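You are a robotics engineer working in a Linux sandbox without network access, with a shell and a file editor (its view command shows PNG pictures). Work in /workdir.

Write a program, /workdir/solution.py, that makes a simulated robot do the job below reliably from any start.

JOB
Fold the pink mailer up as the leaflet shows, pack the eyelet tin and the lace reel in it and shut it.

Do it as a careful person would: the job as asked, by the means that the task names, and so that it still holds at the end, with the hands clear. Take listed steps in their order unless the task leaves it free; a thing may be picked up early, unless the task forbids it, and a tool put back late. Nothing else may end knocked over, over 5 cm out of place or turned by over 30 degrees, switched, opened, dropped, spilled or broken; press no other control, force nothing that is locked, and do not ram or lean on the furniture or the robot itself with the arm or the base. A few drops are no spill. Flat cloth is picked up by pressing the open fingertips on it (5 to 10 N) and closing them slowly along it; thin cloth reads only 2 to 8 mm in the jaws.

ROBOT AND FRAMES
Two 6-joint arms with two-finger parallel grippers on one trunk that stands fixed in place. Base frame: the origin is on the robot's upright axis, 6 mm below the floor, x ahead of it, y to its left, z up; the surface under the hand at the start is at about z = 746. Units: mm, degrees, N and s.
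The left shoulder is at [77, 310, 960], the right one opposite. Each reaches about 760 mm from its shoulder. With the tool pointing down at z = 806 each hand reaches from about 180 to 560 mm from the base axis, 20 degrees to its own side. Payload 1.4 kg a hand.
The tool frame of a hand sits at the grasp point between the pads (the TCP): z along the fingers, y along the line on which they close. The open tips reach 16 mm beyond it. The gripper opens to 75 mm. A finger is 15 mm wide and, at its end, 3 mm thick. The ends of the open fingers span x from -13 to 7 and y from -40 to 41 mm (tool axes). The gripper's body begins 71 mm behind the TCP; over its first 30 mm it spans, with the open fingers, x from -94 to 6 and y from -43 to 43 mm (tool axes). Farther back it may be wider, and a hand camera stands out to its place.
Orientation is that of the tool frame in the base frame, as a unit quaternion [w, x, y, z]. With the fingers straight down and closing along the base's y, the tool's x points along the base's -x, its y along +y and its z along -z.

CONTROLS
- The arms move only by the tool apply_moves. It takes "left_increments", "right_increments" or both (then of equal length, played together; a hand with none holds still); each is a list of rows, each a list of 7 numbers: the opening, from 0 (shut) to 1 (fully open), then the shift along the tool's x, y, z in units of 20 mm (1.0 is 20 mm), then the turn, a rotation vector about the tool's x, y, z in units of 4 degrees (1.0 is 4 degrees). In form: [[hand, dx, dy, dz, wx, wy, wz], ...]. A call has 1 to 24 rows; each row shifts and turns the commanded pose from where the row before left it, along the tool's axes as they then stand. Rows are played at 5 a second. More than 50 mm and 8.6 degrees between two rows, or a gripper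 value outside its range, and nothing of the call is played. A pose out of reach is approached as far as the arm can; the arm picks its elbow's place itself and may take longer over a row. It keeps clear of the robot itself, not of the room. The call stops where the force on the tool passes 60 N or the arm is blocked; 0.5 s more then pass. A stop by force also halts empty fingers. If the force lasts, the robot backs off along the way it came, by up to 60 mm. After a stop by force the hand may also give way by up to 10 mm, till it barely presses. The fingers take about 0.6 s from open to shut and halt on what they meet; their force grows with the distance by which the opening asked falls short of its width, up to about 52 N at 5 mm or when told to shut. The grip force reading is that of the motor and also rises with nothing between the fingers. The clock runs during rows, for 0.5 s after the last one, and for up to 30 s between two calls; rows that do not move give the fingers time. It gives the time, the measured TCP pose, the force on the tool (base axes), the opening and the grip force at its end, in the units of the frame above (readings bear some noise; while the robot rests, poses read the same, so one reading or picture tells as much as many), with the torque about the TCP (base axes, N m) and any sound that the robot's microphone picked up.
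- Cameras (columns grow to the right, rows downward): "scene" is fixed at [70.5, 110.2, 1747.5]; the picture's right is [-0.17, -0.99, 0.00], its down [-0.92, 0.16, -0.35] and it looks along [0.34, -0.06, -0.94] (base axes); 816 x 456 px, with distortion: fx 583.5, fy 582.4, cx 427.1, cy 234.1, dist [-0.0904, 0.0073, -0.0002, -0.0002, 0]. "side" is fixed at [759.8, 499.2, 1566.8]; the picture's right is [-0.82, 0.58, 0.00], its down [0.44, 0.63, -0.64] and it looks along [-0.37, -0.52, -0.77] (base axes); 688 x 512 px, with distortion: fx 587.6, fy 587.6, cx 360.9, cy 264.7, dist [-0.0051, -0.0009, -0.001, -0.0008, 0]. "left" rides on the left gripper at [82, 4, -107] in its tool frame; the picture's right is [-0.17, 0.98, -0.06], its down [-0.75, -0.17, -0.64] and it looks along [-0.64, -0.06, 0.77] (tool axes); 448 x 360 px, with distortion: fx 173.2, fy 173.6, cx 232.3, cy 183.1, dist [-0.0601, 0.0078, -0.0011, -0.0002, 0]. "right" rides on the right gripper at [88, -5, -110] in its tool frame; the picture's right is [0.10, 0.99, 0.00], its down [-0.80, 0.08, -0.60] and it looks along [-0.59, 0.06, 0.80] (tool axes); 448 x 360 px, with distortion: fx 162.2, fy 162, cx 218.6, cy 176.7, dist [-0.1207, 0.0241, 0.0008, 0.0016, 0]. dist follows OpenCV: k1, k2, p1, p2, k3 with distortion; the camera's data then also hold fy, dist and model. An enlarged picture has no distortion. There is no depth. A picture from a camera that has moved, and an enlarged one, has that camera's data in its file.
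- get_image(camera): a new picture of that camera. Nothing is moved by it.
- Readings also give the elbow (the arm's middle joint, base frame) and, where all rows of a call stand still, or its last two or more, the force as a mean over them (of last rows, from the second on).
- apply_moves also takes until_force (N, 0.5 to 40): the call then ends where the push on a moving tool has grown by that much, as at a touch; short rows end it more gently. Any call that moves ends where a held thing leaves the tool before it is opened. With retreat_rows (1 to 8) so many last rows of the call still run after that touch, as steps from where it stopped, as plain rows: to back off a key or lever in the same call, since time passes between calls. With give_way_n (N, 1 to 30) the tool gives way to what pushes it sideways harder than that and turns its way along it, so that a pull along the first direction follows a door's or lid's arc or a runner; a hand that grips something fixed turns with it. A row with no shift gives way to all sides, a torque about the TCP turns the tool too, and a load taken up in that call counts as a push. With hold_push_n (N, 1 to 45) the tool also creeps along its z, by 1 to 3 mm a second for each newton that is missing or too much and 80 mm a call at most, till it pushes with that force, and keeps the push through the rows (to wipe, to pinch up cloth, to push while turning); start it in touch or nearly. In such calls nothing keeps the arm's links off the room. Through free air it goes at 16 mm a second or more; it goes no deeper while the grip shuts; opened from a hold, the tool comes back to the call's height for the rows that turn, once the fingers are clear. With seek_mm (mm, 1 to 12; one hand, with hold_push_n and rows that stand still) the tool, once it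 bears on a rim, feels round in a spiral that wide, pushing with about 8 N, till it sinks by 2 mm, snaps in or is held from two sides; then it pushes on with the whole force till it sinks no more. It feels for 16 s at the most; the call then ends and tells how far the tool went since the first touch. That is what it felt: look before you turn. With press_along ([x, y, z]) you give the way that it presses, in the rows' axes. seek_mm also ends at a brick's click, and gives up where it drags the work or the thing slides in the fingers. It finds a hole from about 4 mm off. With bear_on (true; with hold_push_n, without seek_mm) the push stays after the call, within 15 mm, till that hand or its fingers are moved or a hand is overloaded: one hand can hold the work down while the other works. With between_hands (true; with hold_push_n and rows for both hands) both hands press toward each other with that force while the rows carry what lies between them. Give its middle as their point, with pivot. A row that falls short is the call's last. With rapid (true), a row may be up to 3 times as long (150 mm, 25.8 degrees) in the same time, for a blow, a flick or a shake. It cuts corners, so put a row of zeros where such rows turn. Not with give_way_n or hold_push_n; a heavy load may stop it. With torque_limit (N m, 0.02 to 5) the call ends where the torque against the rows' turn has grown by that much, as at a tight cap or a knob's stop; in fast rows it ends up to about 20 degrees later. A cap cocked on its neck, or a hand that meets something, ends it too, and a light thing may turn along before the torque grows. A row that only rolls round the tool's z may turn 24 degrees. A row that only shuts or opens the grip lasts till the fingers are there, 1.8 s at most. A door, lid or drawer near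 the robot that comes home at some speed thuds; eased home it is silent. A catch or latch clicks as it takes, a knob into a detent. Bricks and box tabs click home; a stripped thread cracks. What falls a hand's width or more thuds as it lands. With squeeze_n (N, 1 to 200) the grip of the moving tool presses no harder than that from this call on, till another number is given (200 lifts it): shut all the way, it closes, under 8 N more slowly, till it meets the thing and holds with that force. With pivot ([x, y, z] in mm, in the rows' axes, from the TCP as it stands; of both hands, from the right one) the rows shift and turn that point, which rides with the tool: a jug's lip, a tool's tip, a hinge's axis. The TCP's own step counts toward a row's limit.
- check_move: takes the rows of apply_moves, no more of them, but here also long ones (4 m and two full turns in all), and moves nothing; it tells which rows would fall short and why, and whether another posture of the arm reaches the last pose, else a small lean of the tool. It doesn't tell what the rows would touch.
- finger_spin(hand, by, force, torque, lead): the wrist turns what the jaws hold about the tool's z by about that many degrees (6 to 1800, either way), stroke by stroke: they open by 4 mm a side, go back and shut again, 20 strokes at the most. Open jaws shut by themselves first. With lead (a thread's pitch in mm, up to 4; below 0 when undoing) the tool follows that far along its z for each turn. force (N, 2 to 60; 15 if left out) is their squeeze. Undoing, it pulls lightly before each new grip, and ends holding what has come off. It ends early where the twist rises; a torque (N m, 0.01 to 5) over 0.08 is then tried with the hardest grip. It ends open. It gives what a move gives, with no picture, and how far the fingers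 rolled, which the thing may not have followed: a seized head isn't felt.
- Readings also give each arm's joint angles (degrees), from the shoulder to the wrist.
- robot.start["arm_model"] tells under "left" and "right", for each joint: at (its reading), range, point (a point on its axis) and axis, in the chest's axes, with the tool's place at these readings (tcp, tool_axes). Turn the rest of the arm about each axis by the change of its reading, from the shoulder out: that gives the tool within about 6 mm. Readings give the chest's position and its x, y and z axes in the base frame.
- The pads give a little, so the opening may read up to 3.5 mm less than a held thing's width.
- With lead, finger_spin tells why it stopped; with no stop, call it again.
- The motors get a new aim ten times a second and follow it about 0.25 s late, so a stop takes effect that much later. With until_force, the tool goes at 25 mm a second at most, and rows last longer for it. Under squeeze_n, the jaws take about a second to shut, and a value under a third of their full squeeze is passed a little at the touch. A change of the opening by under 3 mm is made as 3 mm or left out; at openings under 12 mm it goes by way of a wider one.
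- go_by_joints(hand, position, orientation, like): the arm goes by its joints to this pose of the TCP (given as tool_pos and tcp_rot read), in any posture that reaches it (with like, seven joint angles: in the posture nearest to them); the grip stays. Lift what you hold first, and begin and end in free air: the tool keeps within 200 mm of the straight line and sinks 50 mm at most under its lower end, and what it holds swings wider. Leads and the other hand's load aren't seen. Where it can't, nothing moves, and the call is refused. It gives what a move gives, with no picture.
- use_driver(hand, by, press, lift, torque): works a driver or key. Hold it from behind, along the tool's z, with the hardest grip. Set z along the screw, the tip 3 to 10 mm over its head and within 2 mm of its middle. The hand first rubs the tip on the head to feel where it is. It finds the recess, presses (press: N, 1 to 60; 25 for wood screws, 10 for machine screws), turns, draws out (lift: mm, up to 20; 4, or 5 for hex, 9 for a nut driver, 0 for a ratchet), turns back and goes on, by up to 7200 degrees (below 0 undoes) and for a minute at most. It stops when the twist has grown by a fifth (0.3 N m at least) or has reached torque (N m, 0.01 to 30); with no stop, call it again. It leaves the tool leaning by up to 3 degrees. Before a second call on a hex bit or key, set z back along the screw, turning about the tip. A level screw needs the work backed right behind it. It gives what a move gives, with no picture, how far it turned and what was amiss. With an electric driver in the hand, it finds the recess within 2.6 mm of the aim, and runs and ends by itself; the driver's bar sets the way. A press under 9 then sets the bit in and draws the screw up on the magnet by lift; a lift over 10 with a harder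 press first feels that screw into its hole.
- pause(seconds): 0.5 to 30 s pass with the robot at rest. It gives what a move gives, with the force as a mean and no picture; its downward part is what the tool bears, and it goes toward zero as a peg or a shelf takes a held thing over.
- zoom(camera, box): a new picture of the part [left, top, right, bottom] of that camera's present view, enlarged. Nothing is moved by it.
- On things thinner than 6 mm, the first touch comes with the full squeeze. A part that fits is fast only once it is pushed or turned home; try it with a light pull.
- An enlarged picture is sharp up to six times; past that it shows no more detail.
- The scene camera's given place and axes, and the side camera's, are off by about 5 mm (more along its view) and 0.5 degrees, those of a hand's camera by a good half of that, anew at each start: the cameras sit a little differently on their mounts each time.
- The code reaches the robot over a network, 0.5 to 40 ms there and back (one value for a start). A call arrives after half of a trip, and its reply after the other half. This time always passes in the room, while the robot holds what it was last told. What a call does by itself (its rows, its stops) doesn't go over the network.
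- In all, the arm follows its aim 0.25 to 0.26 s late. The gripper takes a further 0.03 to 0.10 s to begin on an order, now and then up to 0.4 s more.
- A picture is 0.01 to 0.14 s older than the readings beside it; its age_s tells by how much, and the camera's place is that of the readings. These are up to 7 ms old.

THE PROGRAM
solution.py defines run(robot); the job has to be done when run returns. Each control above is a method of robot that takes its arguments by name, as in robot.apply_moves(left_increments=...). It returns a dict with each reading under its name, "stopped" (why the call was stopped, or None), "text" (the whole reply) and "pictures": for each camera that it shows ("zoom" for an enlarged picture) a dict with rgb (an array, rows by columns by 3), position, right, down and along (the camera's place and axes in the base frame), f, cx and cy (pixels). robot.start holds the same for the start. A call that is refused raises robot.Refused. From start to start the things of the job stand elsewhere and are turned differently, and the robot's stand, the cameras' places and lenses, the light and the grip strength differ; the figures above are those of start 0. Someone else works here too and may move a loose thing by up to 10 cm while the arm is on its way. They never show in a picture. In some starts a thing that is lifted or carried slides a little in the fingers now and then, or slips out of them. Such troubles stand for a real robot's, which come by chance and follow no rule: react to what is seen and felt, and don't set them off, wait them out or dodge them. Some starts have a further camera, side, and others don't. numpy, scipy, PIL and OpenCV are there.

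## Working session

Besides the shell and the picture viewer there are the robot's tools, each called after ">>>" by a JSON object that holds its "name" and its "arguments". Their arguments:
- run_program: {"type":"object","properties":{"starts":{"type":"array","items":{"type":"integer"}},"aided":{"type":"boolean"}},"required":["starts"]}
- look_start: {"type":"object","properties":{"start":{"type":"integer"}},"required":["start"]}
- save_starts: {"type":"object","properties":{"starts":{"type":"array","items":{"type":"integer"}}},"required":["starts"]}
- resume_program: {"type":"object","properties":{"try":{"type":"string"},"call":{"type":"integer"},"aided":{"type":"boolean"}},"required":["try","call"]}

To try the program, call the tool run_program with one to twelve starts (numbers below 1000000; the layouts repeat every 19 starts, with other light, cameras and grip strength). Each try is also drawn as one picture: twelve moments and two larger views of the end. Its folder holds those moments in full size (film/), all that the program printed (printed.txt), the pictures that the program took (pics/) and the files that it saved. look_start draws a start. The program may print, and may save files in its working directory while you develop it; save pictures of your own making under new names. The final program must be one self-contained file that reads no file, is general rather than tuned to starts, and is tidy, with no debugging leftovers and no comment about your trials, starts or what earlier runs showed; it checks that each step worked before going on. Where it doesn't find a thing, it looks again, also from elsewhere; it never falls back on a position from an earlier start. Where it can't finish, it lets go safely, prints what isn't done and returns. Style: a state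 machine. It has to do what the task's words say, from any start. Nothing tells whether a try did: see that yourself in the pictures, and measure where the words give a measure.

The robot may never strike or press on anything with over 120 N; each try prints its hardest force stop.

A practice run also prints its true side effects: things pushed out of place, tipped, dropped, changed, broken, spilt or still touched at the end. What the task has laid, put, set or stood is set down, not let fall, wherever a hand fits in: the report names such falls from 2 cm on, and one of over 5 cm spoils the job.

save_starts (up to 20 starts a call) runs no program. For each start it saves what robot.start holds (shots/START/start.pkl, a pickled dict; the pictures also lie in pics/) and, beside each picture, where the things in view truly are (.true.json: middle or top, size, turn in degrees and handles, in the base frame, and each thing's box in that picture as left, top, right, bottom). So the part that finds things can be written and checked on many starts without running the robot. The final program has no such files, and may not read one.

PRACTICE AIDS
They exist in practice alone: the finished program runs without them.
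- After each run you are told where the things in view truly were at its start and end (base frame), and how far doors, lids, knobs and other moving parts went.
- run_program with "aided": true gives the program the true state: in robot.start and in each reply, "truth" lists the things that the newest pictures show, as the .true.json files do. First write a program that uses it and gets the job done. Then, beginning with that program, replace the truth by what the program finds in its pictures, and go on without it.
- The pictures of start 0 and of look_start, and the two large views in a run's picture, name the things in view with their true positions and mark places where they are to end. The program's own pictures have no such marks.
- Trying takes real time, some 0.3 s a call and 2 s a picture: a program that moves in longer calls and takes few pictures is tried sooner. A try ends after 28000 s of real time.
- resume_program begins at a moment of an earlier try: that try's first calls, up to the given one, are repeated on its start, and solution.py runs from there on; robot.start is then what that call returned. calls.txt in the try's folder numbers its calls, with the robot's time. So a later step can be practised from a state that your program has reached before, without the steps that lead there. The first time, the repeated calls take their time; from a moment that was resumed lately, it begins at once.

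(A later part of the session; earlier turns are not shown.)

```bash
cd /workdir; ls; cat mk.sh
```

```text
__pycache__
b.sh
dbg
exp
lg.sh
lk.sh
lt.sh
mk.sh
ml.sh
o.sh
p.sh
pics
runs
s.sh
shots
solution.py
src
start0
t.sh
tools
v
x
# usage: mk.sh "<cfg dict>" [mark.pkl] [extra.py]
cd /workdir; python3 - "$1" "$2" > /tmp/res.py <<'PY'
import sys
print('\nCFG=dict(%s)'%sys.argv[1]); print('RESUME=',[open(f if 'pkl' in f else 'runs/%s_start%s/mark_%03d.pkl'%(*f.split(':')[:2],int(f.split(':')[2])),'rb').read() for f in sys.argv[2].split()])
PY
cat src/*.py /tmp/res.py dbg/dbg.py $3 > solution.py; [ "$N" = 0 ] || python3 tools/mock2.py 2>&1 | grep -v '\^\^' | tail -${N:-25}; date
```

```bash
cd /workdir && cat v/src150/z_run.py v/src150/g_job.py
```

```text
# ---------------------------------------------------------------- the state machine

# What a state does, how to tell that it is done, the creases that it moves, how often it is tried,
# for how many states from this one on the mailer's place is chosen, whether the work can go on without it,
# and what is rehearsed in place of its act.
State = namedtuple('State', 'act done moves tries plans optional stand_in', defaults=((), 4, 1, False, None))


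def at_least(**least):
    return lambda job: all(job.angles[name] >= angle for name, angle in least.items())


def either(*tests):
    return lambda job: any(test(job) for test in tests)


def side_states(hand):
    """The states that fold one side of the mailer, with the hand of that side."""
    def by_hand(act):
        return lambda job: act(job, job.body.arms[hand])

    def folded(panel, angle, or_else):
        return either(at_least(**{f'{hand} {panel}': angle}), or_else), [f'{hand} {panel}']

    def creased(job):
        return job.angles[wall[1]] + job.angles[wall[2]] >= (25 if job.angles[wall[0]] >= 35 else 75)

    def seated(job):
        return hand in job.clicked and job.tries[f'press the {hand} tab home'] > 0

    wall = [f'{hand} {panel}' for panel in ('outer', 'top', 'inner')]
    locked = at_least(**{wall[0]: 82})
    return {
        'back ear': State(by_hand(fold_back_ear), *folded('back ear', 75, at_least(back=20)), 6, 3),
        'front ear': State(by_hand(fold_front_ear), *folded('front ear', 62, creased)),
        'outer wall': State(by_hand(lift_side_wall), either(creased, locked), wall),
        'inner wall': State(by_hand(lock_side_wall), locked, wall + ['back'], 5),
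        'tab': State(by_hand(press_tab_home), seated, ['back'], 1, optional=True),
        'wing': State(by_hand(fold_wing), *folded('wing', 80, at_least(flap=25))),
    }


def packing(name):
    return State(lambda job: pack(job, name), lambda job: name in job.packed, tries=7, stand_in=reach_into_tray)


SHUT = either(at_least(lid=74, flap=72), at_least(lid=85))
LEFT, RIGHT = side_states('left'), side_states('right')
STATES = {
    'find the blank': State(survey, lambda job: job.mailer is not None, plans=0),
    'make out how the mailer lies': State(lambda job: job.body.pause(2), lambda job: job.match > GOOD_MATCH,
                                          ['base', 'front', 'back', 'lid', 'left outer', 'right outer'], 3, 0),
    'fold a first ear': State(fold_first_ear, either(LEFT['back ear'].done, RIGHT['back ear'].done),
                              ['left back ear', 'right back ear'], 8),
    'fold the left back ear': LEFT['back ear'],
    'fold the right back ear': RIGHT['back ear'],
    'set the base down': State(set_base_down, lambda job: job.angles['base'] < 10, ['base'], 6, 0),
    'raise the back wall': State(raise_back_wall, either(at_least(back=30), at_least(front=65)), ['back'], 6),
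    'lift the front wall': State(raise_front_wall, at_least(front=25), ['base', 'front', 'back']),
    'steady the back wall': State(raise_back_wall, either(at_least(back=43), at_least(front=65)), ['back'], 1, optional=True),
    'stand the front wall up': State(fold_front_wall, at_least(front=74), ['front'], plans=9),
    'fold the right front ear': RIGHT['front ear'],
    'fold the left front ear': LEFT['front ear'],
    'raise the left outer wall': LEFT['outer wall'],
    'lock the left inner wall': LEFT['inner wall'],
    'press the left tab home': LEFT['tab'],
    'raise the right outer wall': RIGHT['outer wall'],
    'lock the right inner wall': RIGHT['inner wall'],
    'press the right tab home': RIGHT['tab']._replace(tries=2),
    'press the left tab again': LEFT['tab']._replace(tries=2),
    'pack the eyelet tin': packing('eyelet tin'),
    'pack the lace reel': packing('lace reel'),
    'fold the left wing': LEFT['wing'],
    'fold the right wing': RIGHT['wing'],
    'stand the lid up': State(open_lid, either(lambda job: job.angles['lid'] < 34, SHUT), ['lid', 'flap'], 6),
    'crease the tuck flap': State(crease_flap, at_least(flap=33), ['flap']),
    'shut the lid': State(tuck_flap, SHUT, ['lid', 'flap'], 5),
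    'press the lid home': State(press_lid_home, at_least(lid=90), ['lid'], 1, optional=True),
    'make the lid stay down': State(press_lid_home, at_least(lid=83), ['lid'], 2),
}


def states_left(job):
    return [name for name, state in STATES.items()
            if not (state.done(job) or state.optional and job.tries[name] >= state.tries)]


def unless_done(state):
    return lambda job: state.done(job) or (state.stand_in or state.act)(job)


def preparations(job, state):
    """The names and acts of what has to come before a state: finding things, moving them aside, shifting the mailer."""
    if job.mailer is not None and not all(job.things.values()):
        yield 'look for the things', seek_things
    if not state.plans:
        return
    coming = [STATES[name] for name in states_left(job)[:1 if job.failures else state.plans]]
    rehearsal = Rehearsal(job, *(unless_done(later) for later in coming for _ in range(2) if later.plans))
    spot, back = job.mailer, inverse(job.mailer)
    if handles(job) and (margin := rehearsal.margin()) < 4 + 3 * job.failures:
        better, better_margin = best_spot(job, rehearsal.margin)
        spot = better if better_margin > margin + 3 else spot
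    card = job.card()
    low = card[card[:, 2] < job.table.height + THING_HEIGHT + 6]
    zone = np.vstack([apply(spot @ back, rehearsal.low_points()), *(apply(pose @ back, low) for pose in way_to(job, spot)[0])])
    for name, thing in job.loose_things().items():
        behind_lid = job.angles['back'] < 60 and abs(thing.place[1] - HOME[1]) < 170
        if behind_lid or np.linalg.norm((zone - thing.place)[:, :2], axis=1).min() < THING_RADIUS[name] + 4:
            yield f'move the {name} aside', lambda job, name=name: set_aside(job, name, np.vstack([zone, low]))
    if spot is not job.mailer:
        yield 'shift the mailer', lambda job: shift_mailer(job, spot)
    if job.angles['back'] < 8 and np.linalg.norm(job.mailer[:3, 3] - job.calibrated_at) > 70:
        yield 'calibrate anew', lambda job: calibrate(job, job.mailer)


def let_go(job):
    """Sets a held thing down and draws the open hands back and up, last the one that holds the mailer."""
    body, mishaps = job.body, contextlib.suppress(Trouble, job.robot.Refused)
    arms = sorted(body.arms.values(), key=lambda arm: (arm.holds(0.8, 5), -arm.force[2]))
    pressing = [arm for arm in arms if arm.grip > 0 and arm.force[2] < -11]
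    if job.held:
        with mishaps:
            body.forget_moves()
            put_back(job)
    for arm in arms:
        for _ in range(3):
            with mishaps:
                body.forget_moves()
                arm.to(point=TIP, grip=arm.grip if arm in pressing else 74 if arm.holds(5, 76) else 30, rows=4)
                with mishaps:
                    arm.by(14 * (arm in pressing) * EZ, pace=5)
                    arm.by(-50 * arm.goal[:3, 2] @ arm.work[:3, :3], pace=10)
                with mishaps:
                    arm.by((0, 25 * arm.sign, 70))
                body.play(squeeze_n=200)
                break


def perform(job, name, act, moves):
    """Carries an act out and looks at what came of it."""
    try:
        act(job)
        job.look(moves)
    except (Trouble, job.robot.Refused) as trouble:
        print(f'{name}: {trouble}')
        let_go(job)
        if job.mailer is not None:
            with contextlib.suppress(Trouble, job.robot.Refused):
                job.look(moves)


def work(job):
    """The machine's state is always the first one that the cameras don't show as done."""
    tries = job.tries
    while (left := states_left(job)) and tries[name := left[0]] < STATES[name].tries:
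        state, job.failures = STATES[name], tries[name]
        for step, act in preparations(job, state):
            if tries[name, tries[name], step] < 4:
                tries[name, tries[name], step] += 1
                perform(job, step, act, ())
                break
        else:
            perform(job, name, state.act, state.moves)
            tries[name] += 1
    if left:
        print('Not done: ' + ', '.join(left))
    else:
        print('The mailer is folded, packed and shut.', *(f'Its {hand} tab gave no click.' for hand in set(HANDS) - job.clicked))


def run(robot):
    work(Job(robot))


# ---------------------------------------------------------------- what the job knows

BLANK_BOX = np.array([(x, y, 0) for x in (-135, 285) for y in (-230, 230)], float)
BLANK_DOTS = np.argwhere(BLANK_PANELS[::24, ::24]) * 24
DOT_PANELS = np.r_[CUT_PANELS[::3], BLANK_PANELS[tuple(BLANK_DOTS.T)] - 1]
DOT_POINTS = np.vstack([CUT_POINTS[::3], BLANK_PLAN.xy[tuple(BLANK_DOTS.T)] @ np.eye(2, 3)])
GOOD_MATCH, FAIR_MATCH, FAINT_MATCH = 0.65, 0.5, 0.33


class Job:
    """The robot, and what it knows of the mailer, the table and the things to pack."""

    def __init__(self, robot):
        self.robot, self.body = robot, Body(robot)
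        self.left, self.right = self.body.left, self.body.right
        self.scene_fix = np.eye(4)
        self.overview = self.mailer = self.table = self.calibrated_at = self.held = None
        self.angles, self.seen = dict.fromkeys(PANELS, 0.0), dict.fromkeys(PANELS, 0.0)
        self.things, self.missed_at = dict.fromkeys(MARKINGS), np.zeros(3)
        self.packed, self.moved_aside, self.clicked = {}, set(), set()
        self.tries, self.failures, self.match = Counter(), 0, 1

    def other(self, arm):
        return self.body.arms[OTHER[arm.hand]]

    def set_mailer(self, pose):
        self.mailer = self.left.work = self.right.work = pose

    def card(self):
        """Points all over the mailer as it stands."""
        return on_panels(placed_panels(self.mailer, self.angles)[DOT_PANELS], DOT_POINTS)

    def loose_things(self):
        return {name: thing for name, thing in self.things.items() if thing and name not in self.packed}

    def place_of(self, name):
        if not self.things[name]:
            raise Trouble(f'the {name} is not in sight')
        return self.things[name].place

    def scene(self, points=None):
        """A new view of the scene camera, enlarged round the points if some are given."""
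        if points is None:
            picture = self.robot.get_image(camera='scene')['pictures']['scene']
        else:
            picture = self.robot.zoom(camera='scene', box=self.overview.box_round(points))['pictures']['zoom']
        return View(picture, self.scene_fix @ camera_pose(picture))

    def hand_view(self, arm):
        return View(self.robot.get_image(camera=arm.hand)['pictures'][arm.hand], arm.pose() @ arm.mount)

    def stand_back(self, *arms):
        """Queues the way to where a hand is clear of the mailer and its camera watches it."""
        x, y, z = self.mailer[:3, 3]
        for arm in arms:
            arm.work = frame(origin=(np.clip(x, 300, 400), np.clip(y, -80, 80), z))
            arm.to((30, 230 * arm.sign, 130), across(arm, 0, 50), TIP, pace=40, swing=8)
            arm.work = self.mailer

    def see_mailer(self, moved, *arms):
        """Gives the mailer's pose, its crease angles and their match by new views, and the one from above."""
        above = self.scene(apply(self.mailer, np.vstack([BLANK_BOX, (50, 0, 230)])))
        evidence = [Evidence(view, self.mailer[:3, 3], view is above) for view in (above, *map(self.hand_view, arms))]
        evidence[0].discount(self.table, self.body.arms.values())
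        pose, angles = fit_mailer(evidence, self.mailer, [self.angles, self.seen], moved)
        return pose, angles, np.mean([view.fill(placed_panels(pose, angles)) for view in evidence]), above

    def glance(self, holder):
        """Looks where the mailer has got to while a hand holds its back wall."""
        pose, angles, *_ = self.see_mailer(['back'], self.other(holder))
        if np.linalg.norm(pose[:3, 3] - self.mailer[:3, 3]) > 40:
            raise Trouble('the mailer has slid away')
        self.set_mailer(pose)
        self.angles.update(back=angles['back'], lid=angles['lid'])

    def look(self, moved=()):
        """Takes the hands clear and looks at the mailer and the things. A thing that is hidden keeps its place."""
        self.stand_back(self.left, self.right)
        self.body.play()
        pose, self.seen, self.match, above = self.see_mailer(moved, self.left, self.right)
        self.angles = dict(self.seen)
        self.set_mailer(pose)
        for name, thing in self.loose_things().items():
            if not self.spot(name, above, thing.place, 170) and self.in_sight(above, thing.place):
                self.things[name] = None

    def in_sight(self, view, place):
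        """Tells whether a view shows a thing at this place, with no hand and no lid before it."""
        lid = self.card()[self.card()[:, 2] > self.table.height + 70]
        balls = [(lid, np.full(len(lid), -20))] + [arm.balls(arm.joints()[0]) for arm in (self.left, self.right)]
        ray = unit(view.pose[:3, 3] - place)
        return (view.holds(view.pixels(place + oval(45, 45)[0])).all()
                and all((np.linalg.norm(np.cross(middles - place, ray), axis=1) > radii + 40).all() for middles, radii in balls))

    def spot(self, name, view, *near):
        """Looks for a thing in a view, and notes where it is. Tells whether it was found."""
        thing = find_thing(view, self.table, name, *near)
        expected = near and np.linalg.norm(thing.place - near[0]) < 15
        if thing.match < (FAIR_MATCH if expected else GOOD_MATCH) or near and not self.in_sight(view, thing.place):
            return False
        self.things[name] = thing
        x, y, _ = apply(inverse(self.mailer), thing.place)
        if abs(x) < 35 and abs(y) < 55 and min(self.angles[hand + ' outer'] for hand in HANDS) > 80:
            self.packed[name] = y
        return True


def sight_blank(job, rough):
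    """The flat blank's pose as the scene camera sees it."""
    view = job.scene(apply(rough, BLANK_BOX))
    told, view.pose = view.pose, inverse(rough) @ view.pose
    if not sight_flat_blank(view, (16, 8, 5, 3, 2)):
        raise Trouble('the flat mailer is not where it was seen')
    return told @ inverse(view.pose)


def calibrate(job, rough):
    """Calibrates the scene camera and both arms on the flat blank."""
    park(job.body, job.left, job.right)
    seen = sight_blank(job, rough)
    blank = frame(turn(turn_of(seen[:3, :3]) * EZ), (*seen[:2, 3], (rough if job.table else seen)[2, 3]))
    fix = blank @ inverse(seen)
    job.scene_fix, job.overview.pose = fix @ job.scene_fix, fix @ job.overview.pose
    for arm in (job.left, job.right):
        model = calibrate_arm(job.body, arm, blank)
        if abs(apply(sight_blank(job, blank), BLANK_BOX) - apply(blank, BLANK_BOX))[:, :2].max() > 3:
            raise Trouble('the flat mailer was moved')
        arm.errors, arm.stand, arm.mount = model
        job.body.forget_moves()
    job.calibrated_at = blank[:3, 3]
    return blank


def survey(job):
    """Finds the flat blank, calibrates on it, and maps the table."""
    park(job.body, job.left, job.right)
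    job.overview = job.scene()
    rough, score = find_flat_blank(job.overview, vec(400, 0), TABLE_HEIGHT)
    if score < 12:
        raise Trouble('the flat mailer is not in sight')
    blank = calibrate(job, rough)
    job.overview = job.scene()
    job.table = Table(job.overview, blank)
    job.set_mailer(blank)
    for name in job.things:
        if job.spot(name, job.overview):
            job.table.free(job.things[name].place)


def seek_things(job):
    """Looks for missing things with the arms out of the way, then enlarged, then from the hands."""
    def views():
        park(job.body, job.left, job.right)
        yield job.scene()
        for x, y in itertools.product((330, 580), (0, 280, -280)):
            if job.overview.holds(job.overview.pixels((x, y, job.table.height))):
                yield job.scene(vec(x, y, job.table.height) + 180 * vec((1, 1, 0), (1, -1, 0), (-1, 1, 0), (-1, -1, 0)))
        for arm in (job.left, job.right):
            for x, y in ((300, 400), (430, 380), (430, 230)):
                arm.to((x, y * arm.sign, job.table.height + 130), DOWN, TIP, 74, pace=40)
                job.body.play()
                yield job.hand_view(arm)

    for view in views():
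        if all([job.things[name] or job.spot(name, view) for name in job.things]):
            return
```

```bash
cd /workdir && sed -n 1,400p v/src150/h_fold.py
```

```text
# ---------------------------------------------------------------- folding the tray

CORNER = vec(6.5, 0, 16)
PINCH = vec(0, 0, 8)
SETTING_TIME = 6


def press_down(arm, x, y, grip, rotation=None):
    """Queues holding the card on the table with both fingertips."""
    arm.to((x, y, 110), along(arm, 38) if rotation is None else rotation, CORNER, grip, pace=40)
    arm.to((x, y, 10))
    arm.to((x, y, CARD / 2), force=-EZ, pace=3)
    arm.to(force=-14 * EZ, rows=3)


def let_up(arm):
    arm.to(rows=3)
    arm.by(10 * EZ, pace=5)
    arm.by(100 * EZ)


def brace(holder, arm):
    """Queues for the holding hand the force that meets the other hand's push; half of it if it only presses on the card."""
    push = (0.5 if holder.grip else 1) * arm.force @ holder.work[:3, :3]
    holder.to(force=(-push[0], -push[1], holder.force[2]), rows=len(arm.queue) - len(holder.queue))


def pinch(body, arm, place, squeeze=18):
    """Shuts the fingers on one layer of card."""
    arm.to(place, grip=0, rows=7)
    body.play(squeeze_n=squeeze)
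    if not arm.holds(0.8, 4):
        body.pause(1)
    if not arm.holds(0.8, 5):
        raise Trouble(f'the {arm.hand} fingers missed the card')


class Hinge:
    """A flat panel that turns about a crease: a point of the crease, the way the panel runs and its length."""

    def __init__(self, point, way, length):
        self.point, self.way, self.length = vec(*point, 0), vec(*way, 0), length
        self.axis = np.cross(self.way, EZ)

    def turned(self, angle, out, up=0):
        return turn(angle * self.axis) @ (out * self.way + up * EZ)

    def place(self, angle, out, up=0):
        return self.point + self.turned(angle, out, up)

    def angle_of(self, place):
        return np.degrees(np.arctan2(place[2] + 1, (place - self.point) @ self.way))

    def pad(self, rotation, height=0):
        """The point on the shut fingers that faces the panel's edge, at a height over their tips."""
        x, y, _ = -self.way @ rotation
        return 6.5 if max(x, -rotation[2, 0]) > 0.1 else 0.7, np.sign(y) * (3 + 0.135 * height), 16 - height


def lift_edge(job, arm, hinge, rotation, top, push):
    """Presses a fingertip against a flat panel's cut edge and lifts the panel by friction to an angle."""
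    body, holder, length, way = job.body, job.other(arm), hinge.length, hinge.way
    arm.to(hinge.place(0, length + 8, 90), rotation, hinge.pad(rotation), 0, pace=40)
    arm.to(hinge.place(0, length + 8, 5))
    body.play()
    arm.to(hinge.place(0, length + 5, -2.5), force=-EZ, pace=2)
    arm.to(hinge.place(0, length + 4, -2.5), force=-6 * EZ)
    body.play()
    for out, inward, down in ((3, 0, 2.5), (-1, 2, 2.5), (-2, push, 3), (-2, push, 5), (-2, push, 3)):
        arm.to(hinge.place(0, length + out, -3), force=-inward * way - down * EZ, pace=2)
        brace(holder, arm)
    body.play()
    reached = aim = 0
    lift = 1.3
    for _ in range(8):
        for aim in np.linspace(aim, min(reached + 18, top + 3), 4)[1:]:
            arm.to(hinge.place(aim, length - 2, -1.5), turn(aim / 2 * hinge.axis) @ rotation,
                   force=hinge.turned(aim, -push, lift), pace=9, swing=5)
        brace(holder, arm)
        body.play()
        reached = hinge.angle_of(arm.place())
        lift += 0.1 * (aim - reached)
        if reached > top - 3:
            break
    for out in (0, 3, 12):
        arm.to(hinge.place(min(reached, top + 5), length + out))
        brace(holder, arm)
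    arm.by(hinge.turned(top, 8), rotation=rotation)


def push_over(job, arm, hinge, rotation, rest, leans, push, end=174):
    """Lays a panel that stands a little open over flat, and holds it there till its crease has set."""
    def leaning(angle):
        return turn(-np.interp(angle, (90, 150), leans) * hinge.axis) @ rotation

    body, length, way = job.body, hinge.length, hinge.way
    height = min(length * sin(rest) - 2, 12)
    edge = hinge.place(rest, length, -1.5)
    arm.to(edge + 12 * way + 10 * EZ, leaning(0), hinge.pad(rotation, height), 0)
    arm.to(edge + 10 * way)
    body.play()
    arm.to(edge + 3 * way, pace=3)
    arm.to(edge, force=-2 * way, pace=3)
    arm.to(force=-push * way)
    body.play()
    for angle in np.arange(rest + 5, 91, 7):
        inward = np.interp(angle, (50, 80), (push, 0))
        arm.to(hinge.place(angle, length - 1, -1.5), force=hinge.turned(angle, -inward, 1.5), pace=12)
    for angle in (*range(100, end - 1, 9), end, end):
        deeper = np.interp(angle, (end - 30, end), (5 + 2 * min(job.failures, 3), 0))
        arm.to(hinge.place(angle, length - height - deeper, -1.5), leaning(angle), hinge.pad(rotation),
               force=hinge.turned(angle, 0, np.interp(angle, (100, end - 30, end), (1.8, 2.8, end / 30))), pace=12)
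    body.play()
    body.pause(SETTING_TIME)
    for angle in np.linspace(end - 14, 0.43 * end, 7):
        arm.to(hinge.place(angle, length - height, -1.5), leaning(angle), pace=15)
    arm.by(60 * EZ)


def fold_back_ear(job, arm, hold=(20, 40), heading=0, back=0):
    """The other hand, turned by a heading, holds the blank down at a place on its own side."""
    holder, s = job.other(arm), arm.sign
    press_down(holder, hold[0], -hold[1] * s, 45, turn(heading * EZ) @ along(holder, 38))
    holder.to(force=-17 * EZ)
    job.body.play()
    lift_edge(job, arm, Hinge((64, 75 * s), (0, s), 45), turn(20 * s * EZ) @ across(arm), 42, 7 + job.failures % 3)
    push_over(job, arm, Hinge((72, 75 * s), (0, s), 45), across(arm, back), 15, (12, 0), 4)
    job.stand_back(arm)
    job.body.play()
    let_up(holder)
    job.angles[arm.hand + ' back ear'] = 102


def on_back_ear(arm, angle):
    return vec(49, 75 * arm.sign, 0) + turn(-angle * EY) @ vec(39, 0, 29)


def take_back_ear(job, arm, back):
    beside = on_back_ear(arm, job.angles['back']) - 4 * arm.sign * EY
    arm.to(beside + turn(-back * EY) @ vec(-15, 0, 70), across(arm, back), PINCH, 30, pace=40)
    arm.to(beside + turn(-back * EY) @ vec(0, 0, 30))
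    arm.to(beside, pace=10)
    job.body.play()
    pinch(job.body, arm, on_back_ear(arm, job.angles['back']))


def swing_back_wall(job, arm, back, end):
    """Pinches the standing back ear and turns the back wall up by it. The hand keeps its hold."""
    start = job.angles['back']
    take_back_ear(job, arm, back)
    for angle in np.linspace(start, end, int((end - start) / 5) + 2):
        arm.to(on_back_ear(arm, angle), across(arm, back + angle - start), force=turn(-angle * EY) @ vec(-0.6, 0, 0.8))
    job.body.play()
    job.angles['back'] = end


def leave_pinch(arm, grip=24):
    """Queues opening the fingers, drawing them up along the card and going out to the hand's own side."""
    jaws = arm.goal[:3, 1] @ arm.work[:3, :3]
    arm.to(grip=grip, rows=3)
    arm.by(55 * unit(EZ - jaws[2] * jaws))
    arm.by((0, 30 * arm.sign, 15))


def bend_back_wall(job, arm):
    """One stroke that leaves the back wall standing more steeply."""
    start = job.angles['back']
    back = max(start - 38, -8)
    swing_back_wall(job, arm, back, start + 50 - back)
    job.body.pause(SETTING_TIME)
    leave_pinch(arm)
    job.stand_back(arm)
    job.body.play()
    job.angles['back'] *= 0.48


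def raise_back_wall(job):
    press_down(job.left, -25, 35, 36)
    job.body.play()
    bend_back_wall(job, job.right)
    let_up(job.left)


def tip_on_lid(job, arm):
    """Presses the back wall flat, so that the base rocks up off the table."""
    hinge, start = Hinge((49, 15 * arm.sign), (1, 0), 61), job.angles['back']
    arm.to(hinge.place(start, 50, 12) + 60 * EZ, along(arm, 38), CORNER + 16 * arm.sign * EY, 29, pace=40)
    arm.to(hinge.place(start, 50, 12))
    for angle in np.linspace(start, 0, 9):
        arm.to(hinge.place(angle, 50, CARD / 2), pace=6)
    arm.to(force=-10 * EZ, rows=2)


def raise_front_wall(job):
    """Takes the front wall in the air, and keeps it up while the base comes down again."""
    body, arm, holder = job.body, job.right, job.left

    def hold(base, wall, out=42):
        return vec(49 - 98 * cos(base) - out * cos(wall), 36 * arm.sign, 98 * sin(base) + out * sin(wall))

    tip_on_lid(job, holder)
    start, steep = job.angles['back'], 60
    job.angles.update(base=start)
    body.play()
    rotation = along(arm, 35, 90 - steep)
    arm.to(hold(start, start) + 55 * vec(-cos(steep), 0, sin(steep)), rotation, PINCH, 60, pace=40)
    arm.to(hold(start, start), pace=15)
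    body.play(squeeze_n=200)
    for angle in np.linspace(start, steep, 5):
        arm.to(hold(angle, angle), grip=np.interp(angle, (start, steep), (60, 20)))
    pinch(body, arm, None, 22)
    let_up(holder)
    job.stand_back(holder)
    body.play()
    for share in np.linspace(0, 1, 12):
        wall = steep + share * (95 - steep)
        arm.to(hold(steep * (1 - share), wall), along(arm, 35, 90 - wall), force=-3 * share * EZ)
    job.angles.update(base=0, back=start)
    body.play()
    arm.to(hold(0, 78), along(arm, 35, 12))
    leave_pinch(arm, 50)
    job.angles['front'] = 55


def hold_base(job, arm):
    press_down(arm, 28, 5 * arm.sign, 26, along(arm, 38, -11))
    arm.to(force=(-2, 0, -15))
    job.body.play()
    job.angles['base'] = 0


def set_base_down(job):
    """Rocks a mailer that has tipped on its lid back. If it tips again, its back wall is bent up further."""
    holder = min(job.left, job.right, key=lambda arm: job.angles[arm.hand + ' outer'] > 20)
    hold_base(job, holder)
    if job.failures:
        bend_back_wall(job, job.other(holder))
    let_up(holder)


def fold_front_wall(job):
    """Leads the front wall well over with a fingertip, and holds it there till its crease has set."""
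    arm, holder, hinge, rest = job.right, job.left, Hinge((-49, -24), (-1, 0), 61.5), job.angles['front']

    def behind(angle):
        place = hinge.place(angle, 60, -1.5) - (1.5, 0, 11) if angle < 90 else hinge.place(angle, 47 - job.failures, -1.5)
        return dict(place=place, rotation=along(arm, 35, np.interp(angle, (90, 150), (0, 30))), pace=12)

    hold_base(job, holder)
    edge = behind(rest)['place']
    arm.to((-100, -30, 100), along(arm, 35), hinge.pad(along(arm, 35)), 0, pace=40)
    arm.to(edge + (-12, 0, 10))
    arm.to(edge - 10 * EX)
    job.body.play()
    arm.to(edge, force=1.5 * EX, pace=3)
    angles = np.linspace(rest, 150, 17)
    lead(job, arm, [behind(angle) for angle in angles],
         [np.column_stack([hinge.turned(angle, 1), hinge.turned(angle, 0, 1)]) for angle in angles], vec(0, 2))
    job.body.pause(SETTING_TIME)
    for angle in np.linspace(135, 66, 7):
        arm.to(**behind(angle))
        brace(holder, arm)
    arm.by(60 * EZ)
    job.stand_back(arm)
    job.body.play()
    let_up(holder)
    job.angles['front'] = 90


def hold_front_wall(job, arm, angle=86):
    """Holds the mailer down by its front wall, and that just short of upright, where the side walls pass it.

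    The hand comes leaning back where the creased tuck flap hangs over the tray.
    """
    hinge, back = Hinge((-49, 48 * arm.sign), (-1, 0), 61.5), 12 * (job.angles['flap'] > 25)
    arm.to(hinge.place(job.angles['front'], 110) - back * EX, along(arm, 36, back), TIP, 46 - back, pace=40)
    arm.to(hinge.place(job.angles['front'], 45) - 8 * arm.sign * EY - 4 * EZ, along(arm, 36, back / 3), pace=15)
    job.body.play()
    arm.to(hinge.place(angle, 41) - 8 * arm.sign * EY, along(arm, 36, 90 - angle))
    pinch(job.body, arm, None)
    arm.to(force=-8 * EZ, rows=2)
    job.body.play()
    job.angles['front'] = angle


def lead(job, arm, moves, axes, force):
    """Pushes held card along a path. The aim stays just ahead of the finger, and the force follows its lag."""
    holder, last, aim, reached = job.other(arm), len(moves) - 1, 0, 0
    places, landed_off = np.array([move['place'] for move in moves]), holder.lag() * (holder.grip > 0)
    for _ in range(last):
        for aim in range(aim + 1, min(reached + 3, last) + 1) or [aim]:
            arm.to(**moves[aim], force=axes[aim] @ force)
        brace(holder, arm)
        job.body.play()
        lag = arm.lag() - (holder.lag() - landed_off) * (1, 1, 0)
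        reached = np.linalg.norm(places - (places[aim] - lag), axis=1).argmin()
        force = force + 0.07 * lag @ axes[aim]
        if aim == last and reached >= last - 1 or np.linalg.norm(force) > 11:
            break
    if reached < 0.72 * last:
        raise Trouble(f'the card does not give way to the {arm.hand} finger')


def sweep_flat(job, arm, crease, way, side, radius, rotation, gap=0):
    """Sweeps a flap of an upright panel round with one finger, and pinches it flat on the panel till it has set."""
    body, holder, grip = job.body, job.other(arm), min(74, radius + 24)
    finger = (0, np.sign(rotation[:, 1] @ side) * (grip / 2 + 1.5), 16)

    def ahead(angle):
        return cos(angle) * side - sin(angle) * way

    def behind(angle):
        clear = 1.5 + 3 * abs(cos(angle)) + 9 * abs(sin(angle))
        return crease + radius * ahead(angle - 90) - clear * ahead(angle)

    arm.to(behind(-22) + 75 * EZ, rotation, finger, grip, pace=40)
    arm.to(behind(-22), pace=15)
    body.play(squeeze_n=200)
    arm.to(behind(0), pace=6)
    angles = range(0, 161, 8)
    lead(job, arm, [dict(place=behind(angle)) for angle in angles],
         [np.column_stack([ahead(angle - 100), ahead(angle - 10)]) for angle in angles], vec(0, 2))
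    flat = crease - (radius + 4) * way
    for width in range(int(grip) - 10, 14, -10):
        arm.to(flat + (min((behind(160) - crease) @ side, width - 3) - width / 2) * side, point=TIP, grip=width,
               force=-side)
    arm.to(flat + max(gap / 2 - 2, 1.5) * side, grip=gap, rows=6)
    brace(holder, arm)
    body.play(squeeze_n=22)
    body.pause(SETTING_TIME)
    arm.to(flat + 12 * way + 4 * side, grip=18 + gap / 2, rows=3)
    arm.to(crease - 12 * way + 6 * side, grip=30 + gap / 2, rows=2)
    arm.to(crease + 30 * way + 6 * side, pace=12)
    arm.by(75 * EZ)


def fold_front_ear(job, arm):
    holder, s = job.other(arm), arm.sign
    hold_front_wall(job, holder, 90)
    sweep_flat(job, arm, vec(-49, 75 * s, 18), s * EY, EX, 33, along(arm, 35))
    job.stand_back(arm)
    job.body.play()
    leave_pinch(holder)
    job.angles[arm.hand + ' front ear'] = 102


def inner_wall(arm, outer, top, inner):
    return panel_poses({arm.hand + ' outer': outer, arm.hand + ' top': top, arm.hand + ' inner': inner})[arm.hand + ' inner']


def follow(job, arm, holder):
    """Shifts the working hand's frame by as much as the holding hand has given way."""
    arm.work = job.mailer @ frame(origin=-holder.lag() * (1, 1, 0))


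def lift_side_wall(job, arm):
    """Tilts the mailer to get a finger under its side wall, stands that up and creases its top."""
    body, holder, s = job.body, job.other(arm), arm.sign
    spot, finger = vec(-28, 161 * s, -CARD / 2), vec(6.5, -2 * s, 16)
    hold_front_wall(job, holder)
    held = inverse(job.mailer) @ holder.goal
    tilted = about(vec(0, -205 * s, 0), 10 * s * EX) @ held
    holder.to(apply(tilted, holder.point), tilted[:3, :3], swing=2)
    under = vec(spot[0], 178 * s, 32)
    arm.to(under + (0, 50 * s, 70), across(arm, 20, 45), finger, 0, pace=40)
    arm.to(under + (0, 45 * s, 8))
    body.play()
    arm.to(under, pace=10)
    body.play()
    holder.to(apply(held, holder.point), held[:3, :3], rows=8)
    holder.to(force=-8 * EZ, rows=2)
    arm.to(apply(inner_wall(arm, 55, 0, 0), spot), rows=8, force=(0, -0.7 * s, 0.5))
    for outer in (67, 79, 90):
        arm.to(apply(inner_wall(arm, outer, 0, 0), spot), across(arm, 20, 45 - (outer - 55) / 2), force=-1.5 * s * EY)
    brace(holder, arm)
    body.play()
    for top in range(10, 101, 15):
        follow(job, arm, holder)
        pose = inner_wall(arm, 90, top, 10)
        arm.to(apply(pose, spot), force=4 * pose[:3, 2] - s * EY, rows=2)
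        brace(holder, arm)
        if top % 30 == 10:
            body.play()
    body.pause(SETTING_TIME)
    for angle in (80, 65, 50, 40):
        arm.to(apply(inner_wall(arm, angle, angle, 0), spot), pace=15)
        brace(holder, arm)
    arm.by((0, 25 * s, 40))
    job.stand_back(arm)
    body.play()
    leave_pinch(holder)
    job.angles.update({arm.hand + ' outer': 50, arm.hand + ' top': 50, arm.hand + ' inner': 5})


def stand_outer_wall(job, arm, spot, back):
    """Queues standing the outer wall up by the inner wall. The outer finger comes after it, under the ridge."""
    s, stance = arm.sign, (across(arm, back, 34), (6.5, -38 * arm.sign, 16), 74)
    outer, top, inner = (job.angles[f'{arm.hand} {name}'] for name in ('outer', 'top', 'inner'))
```

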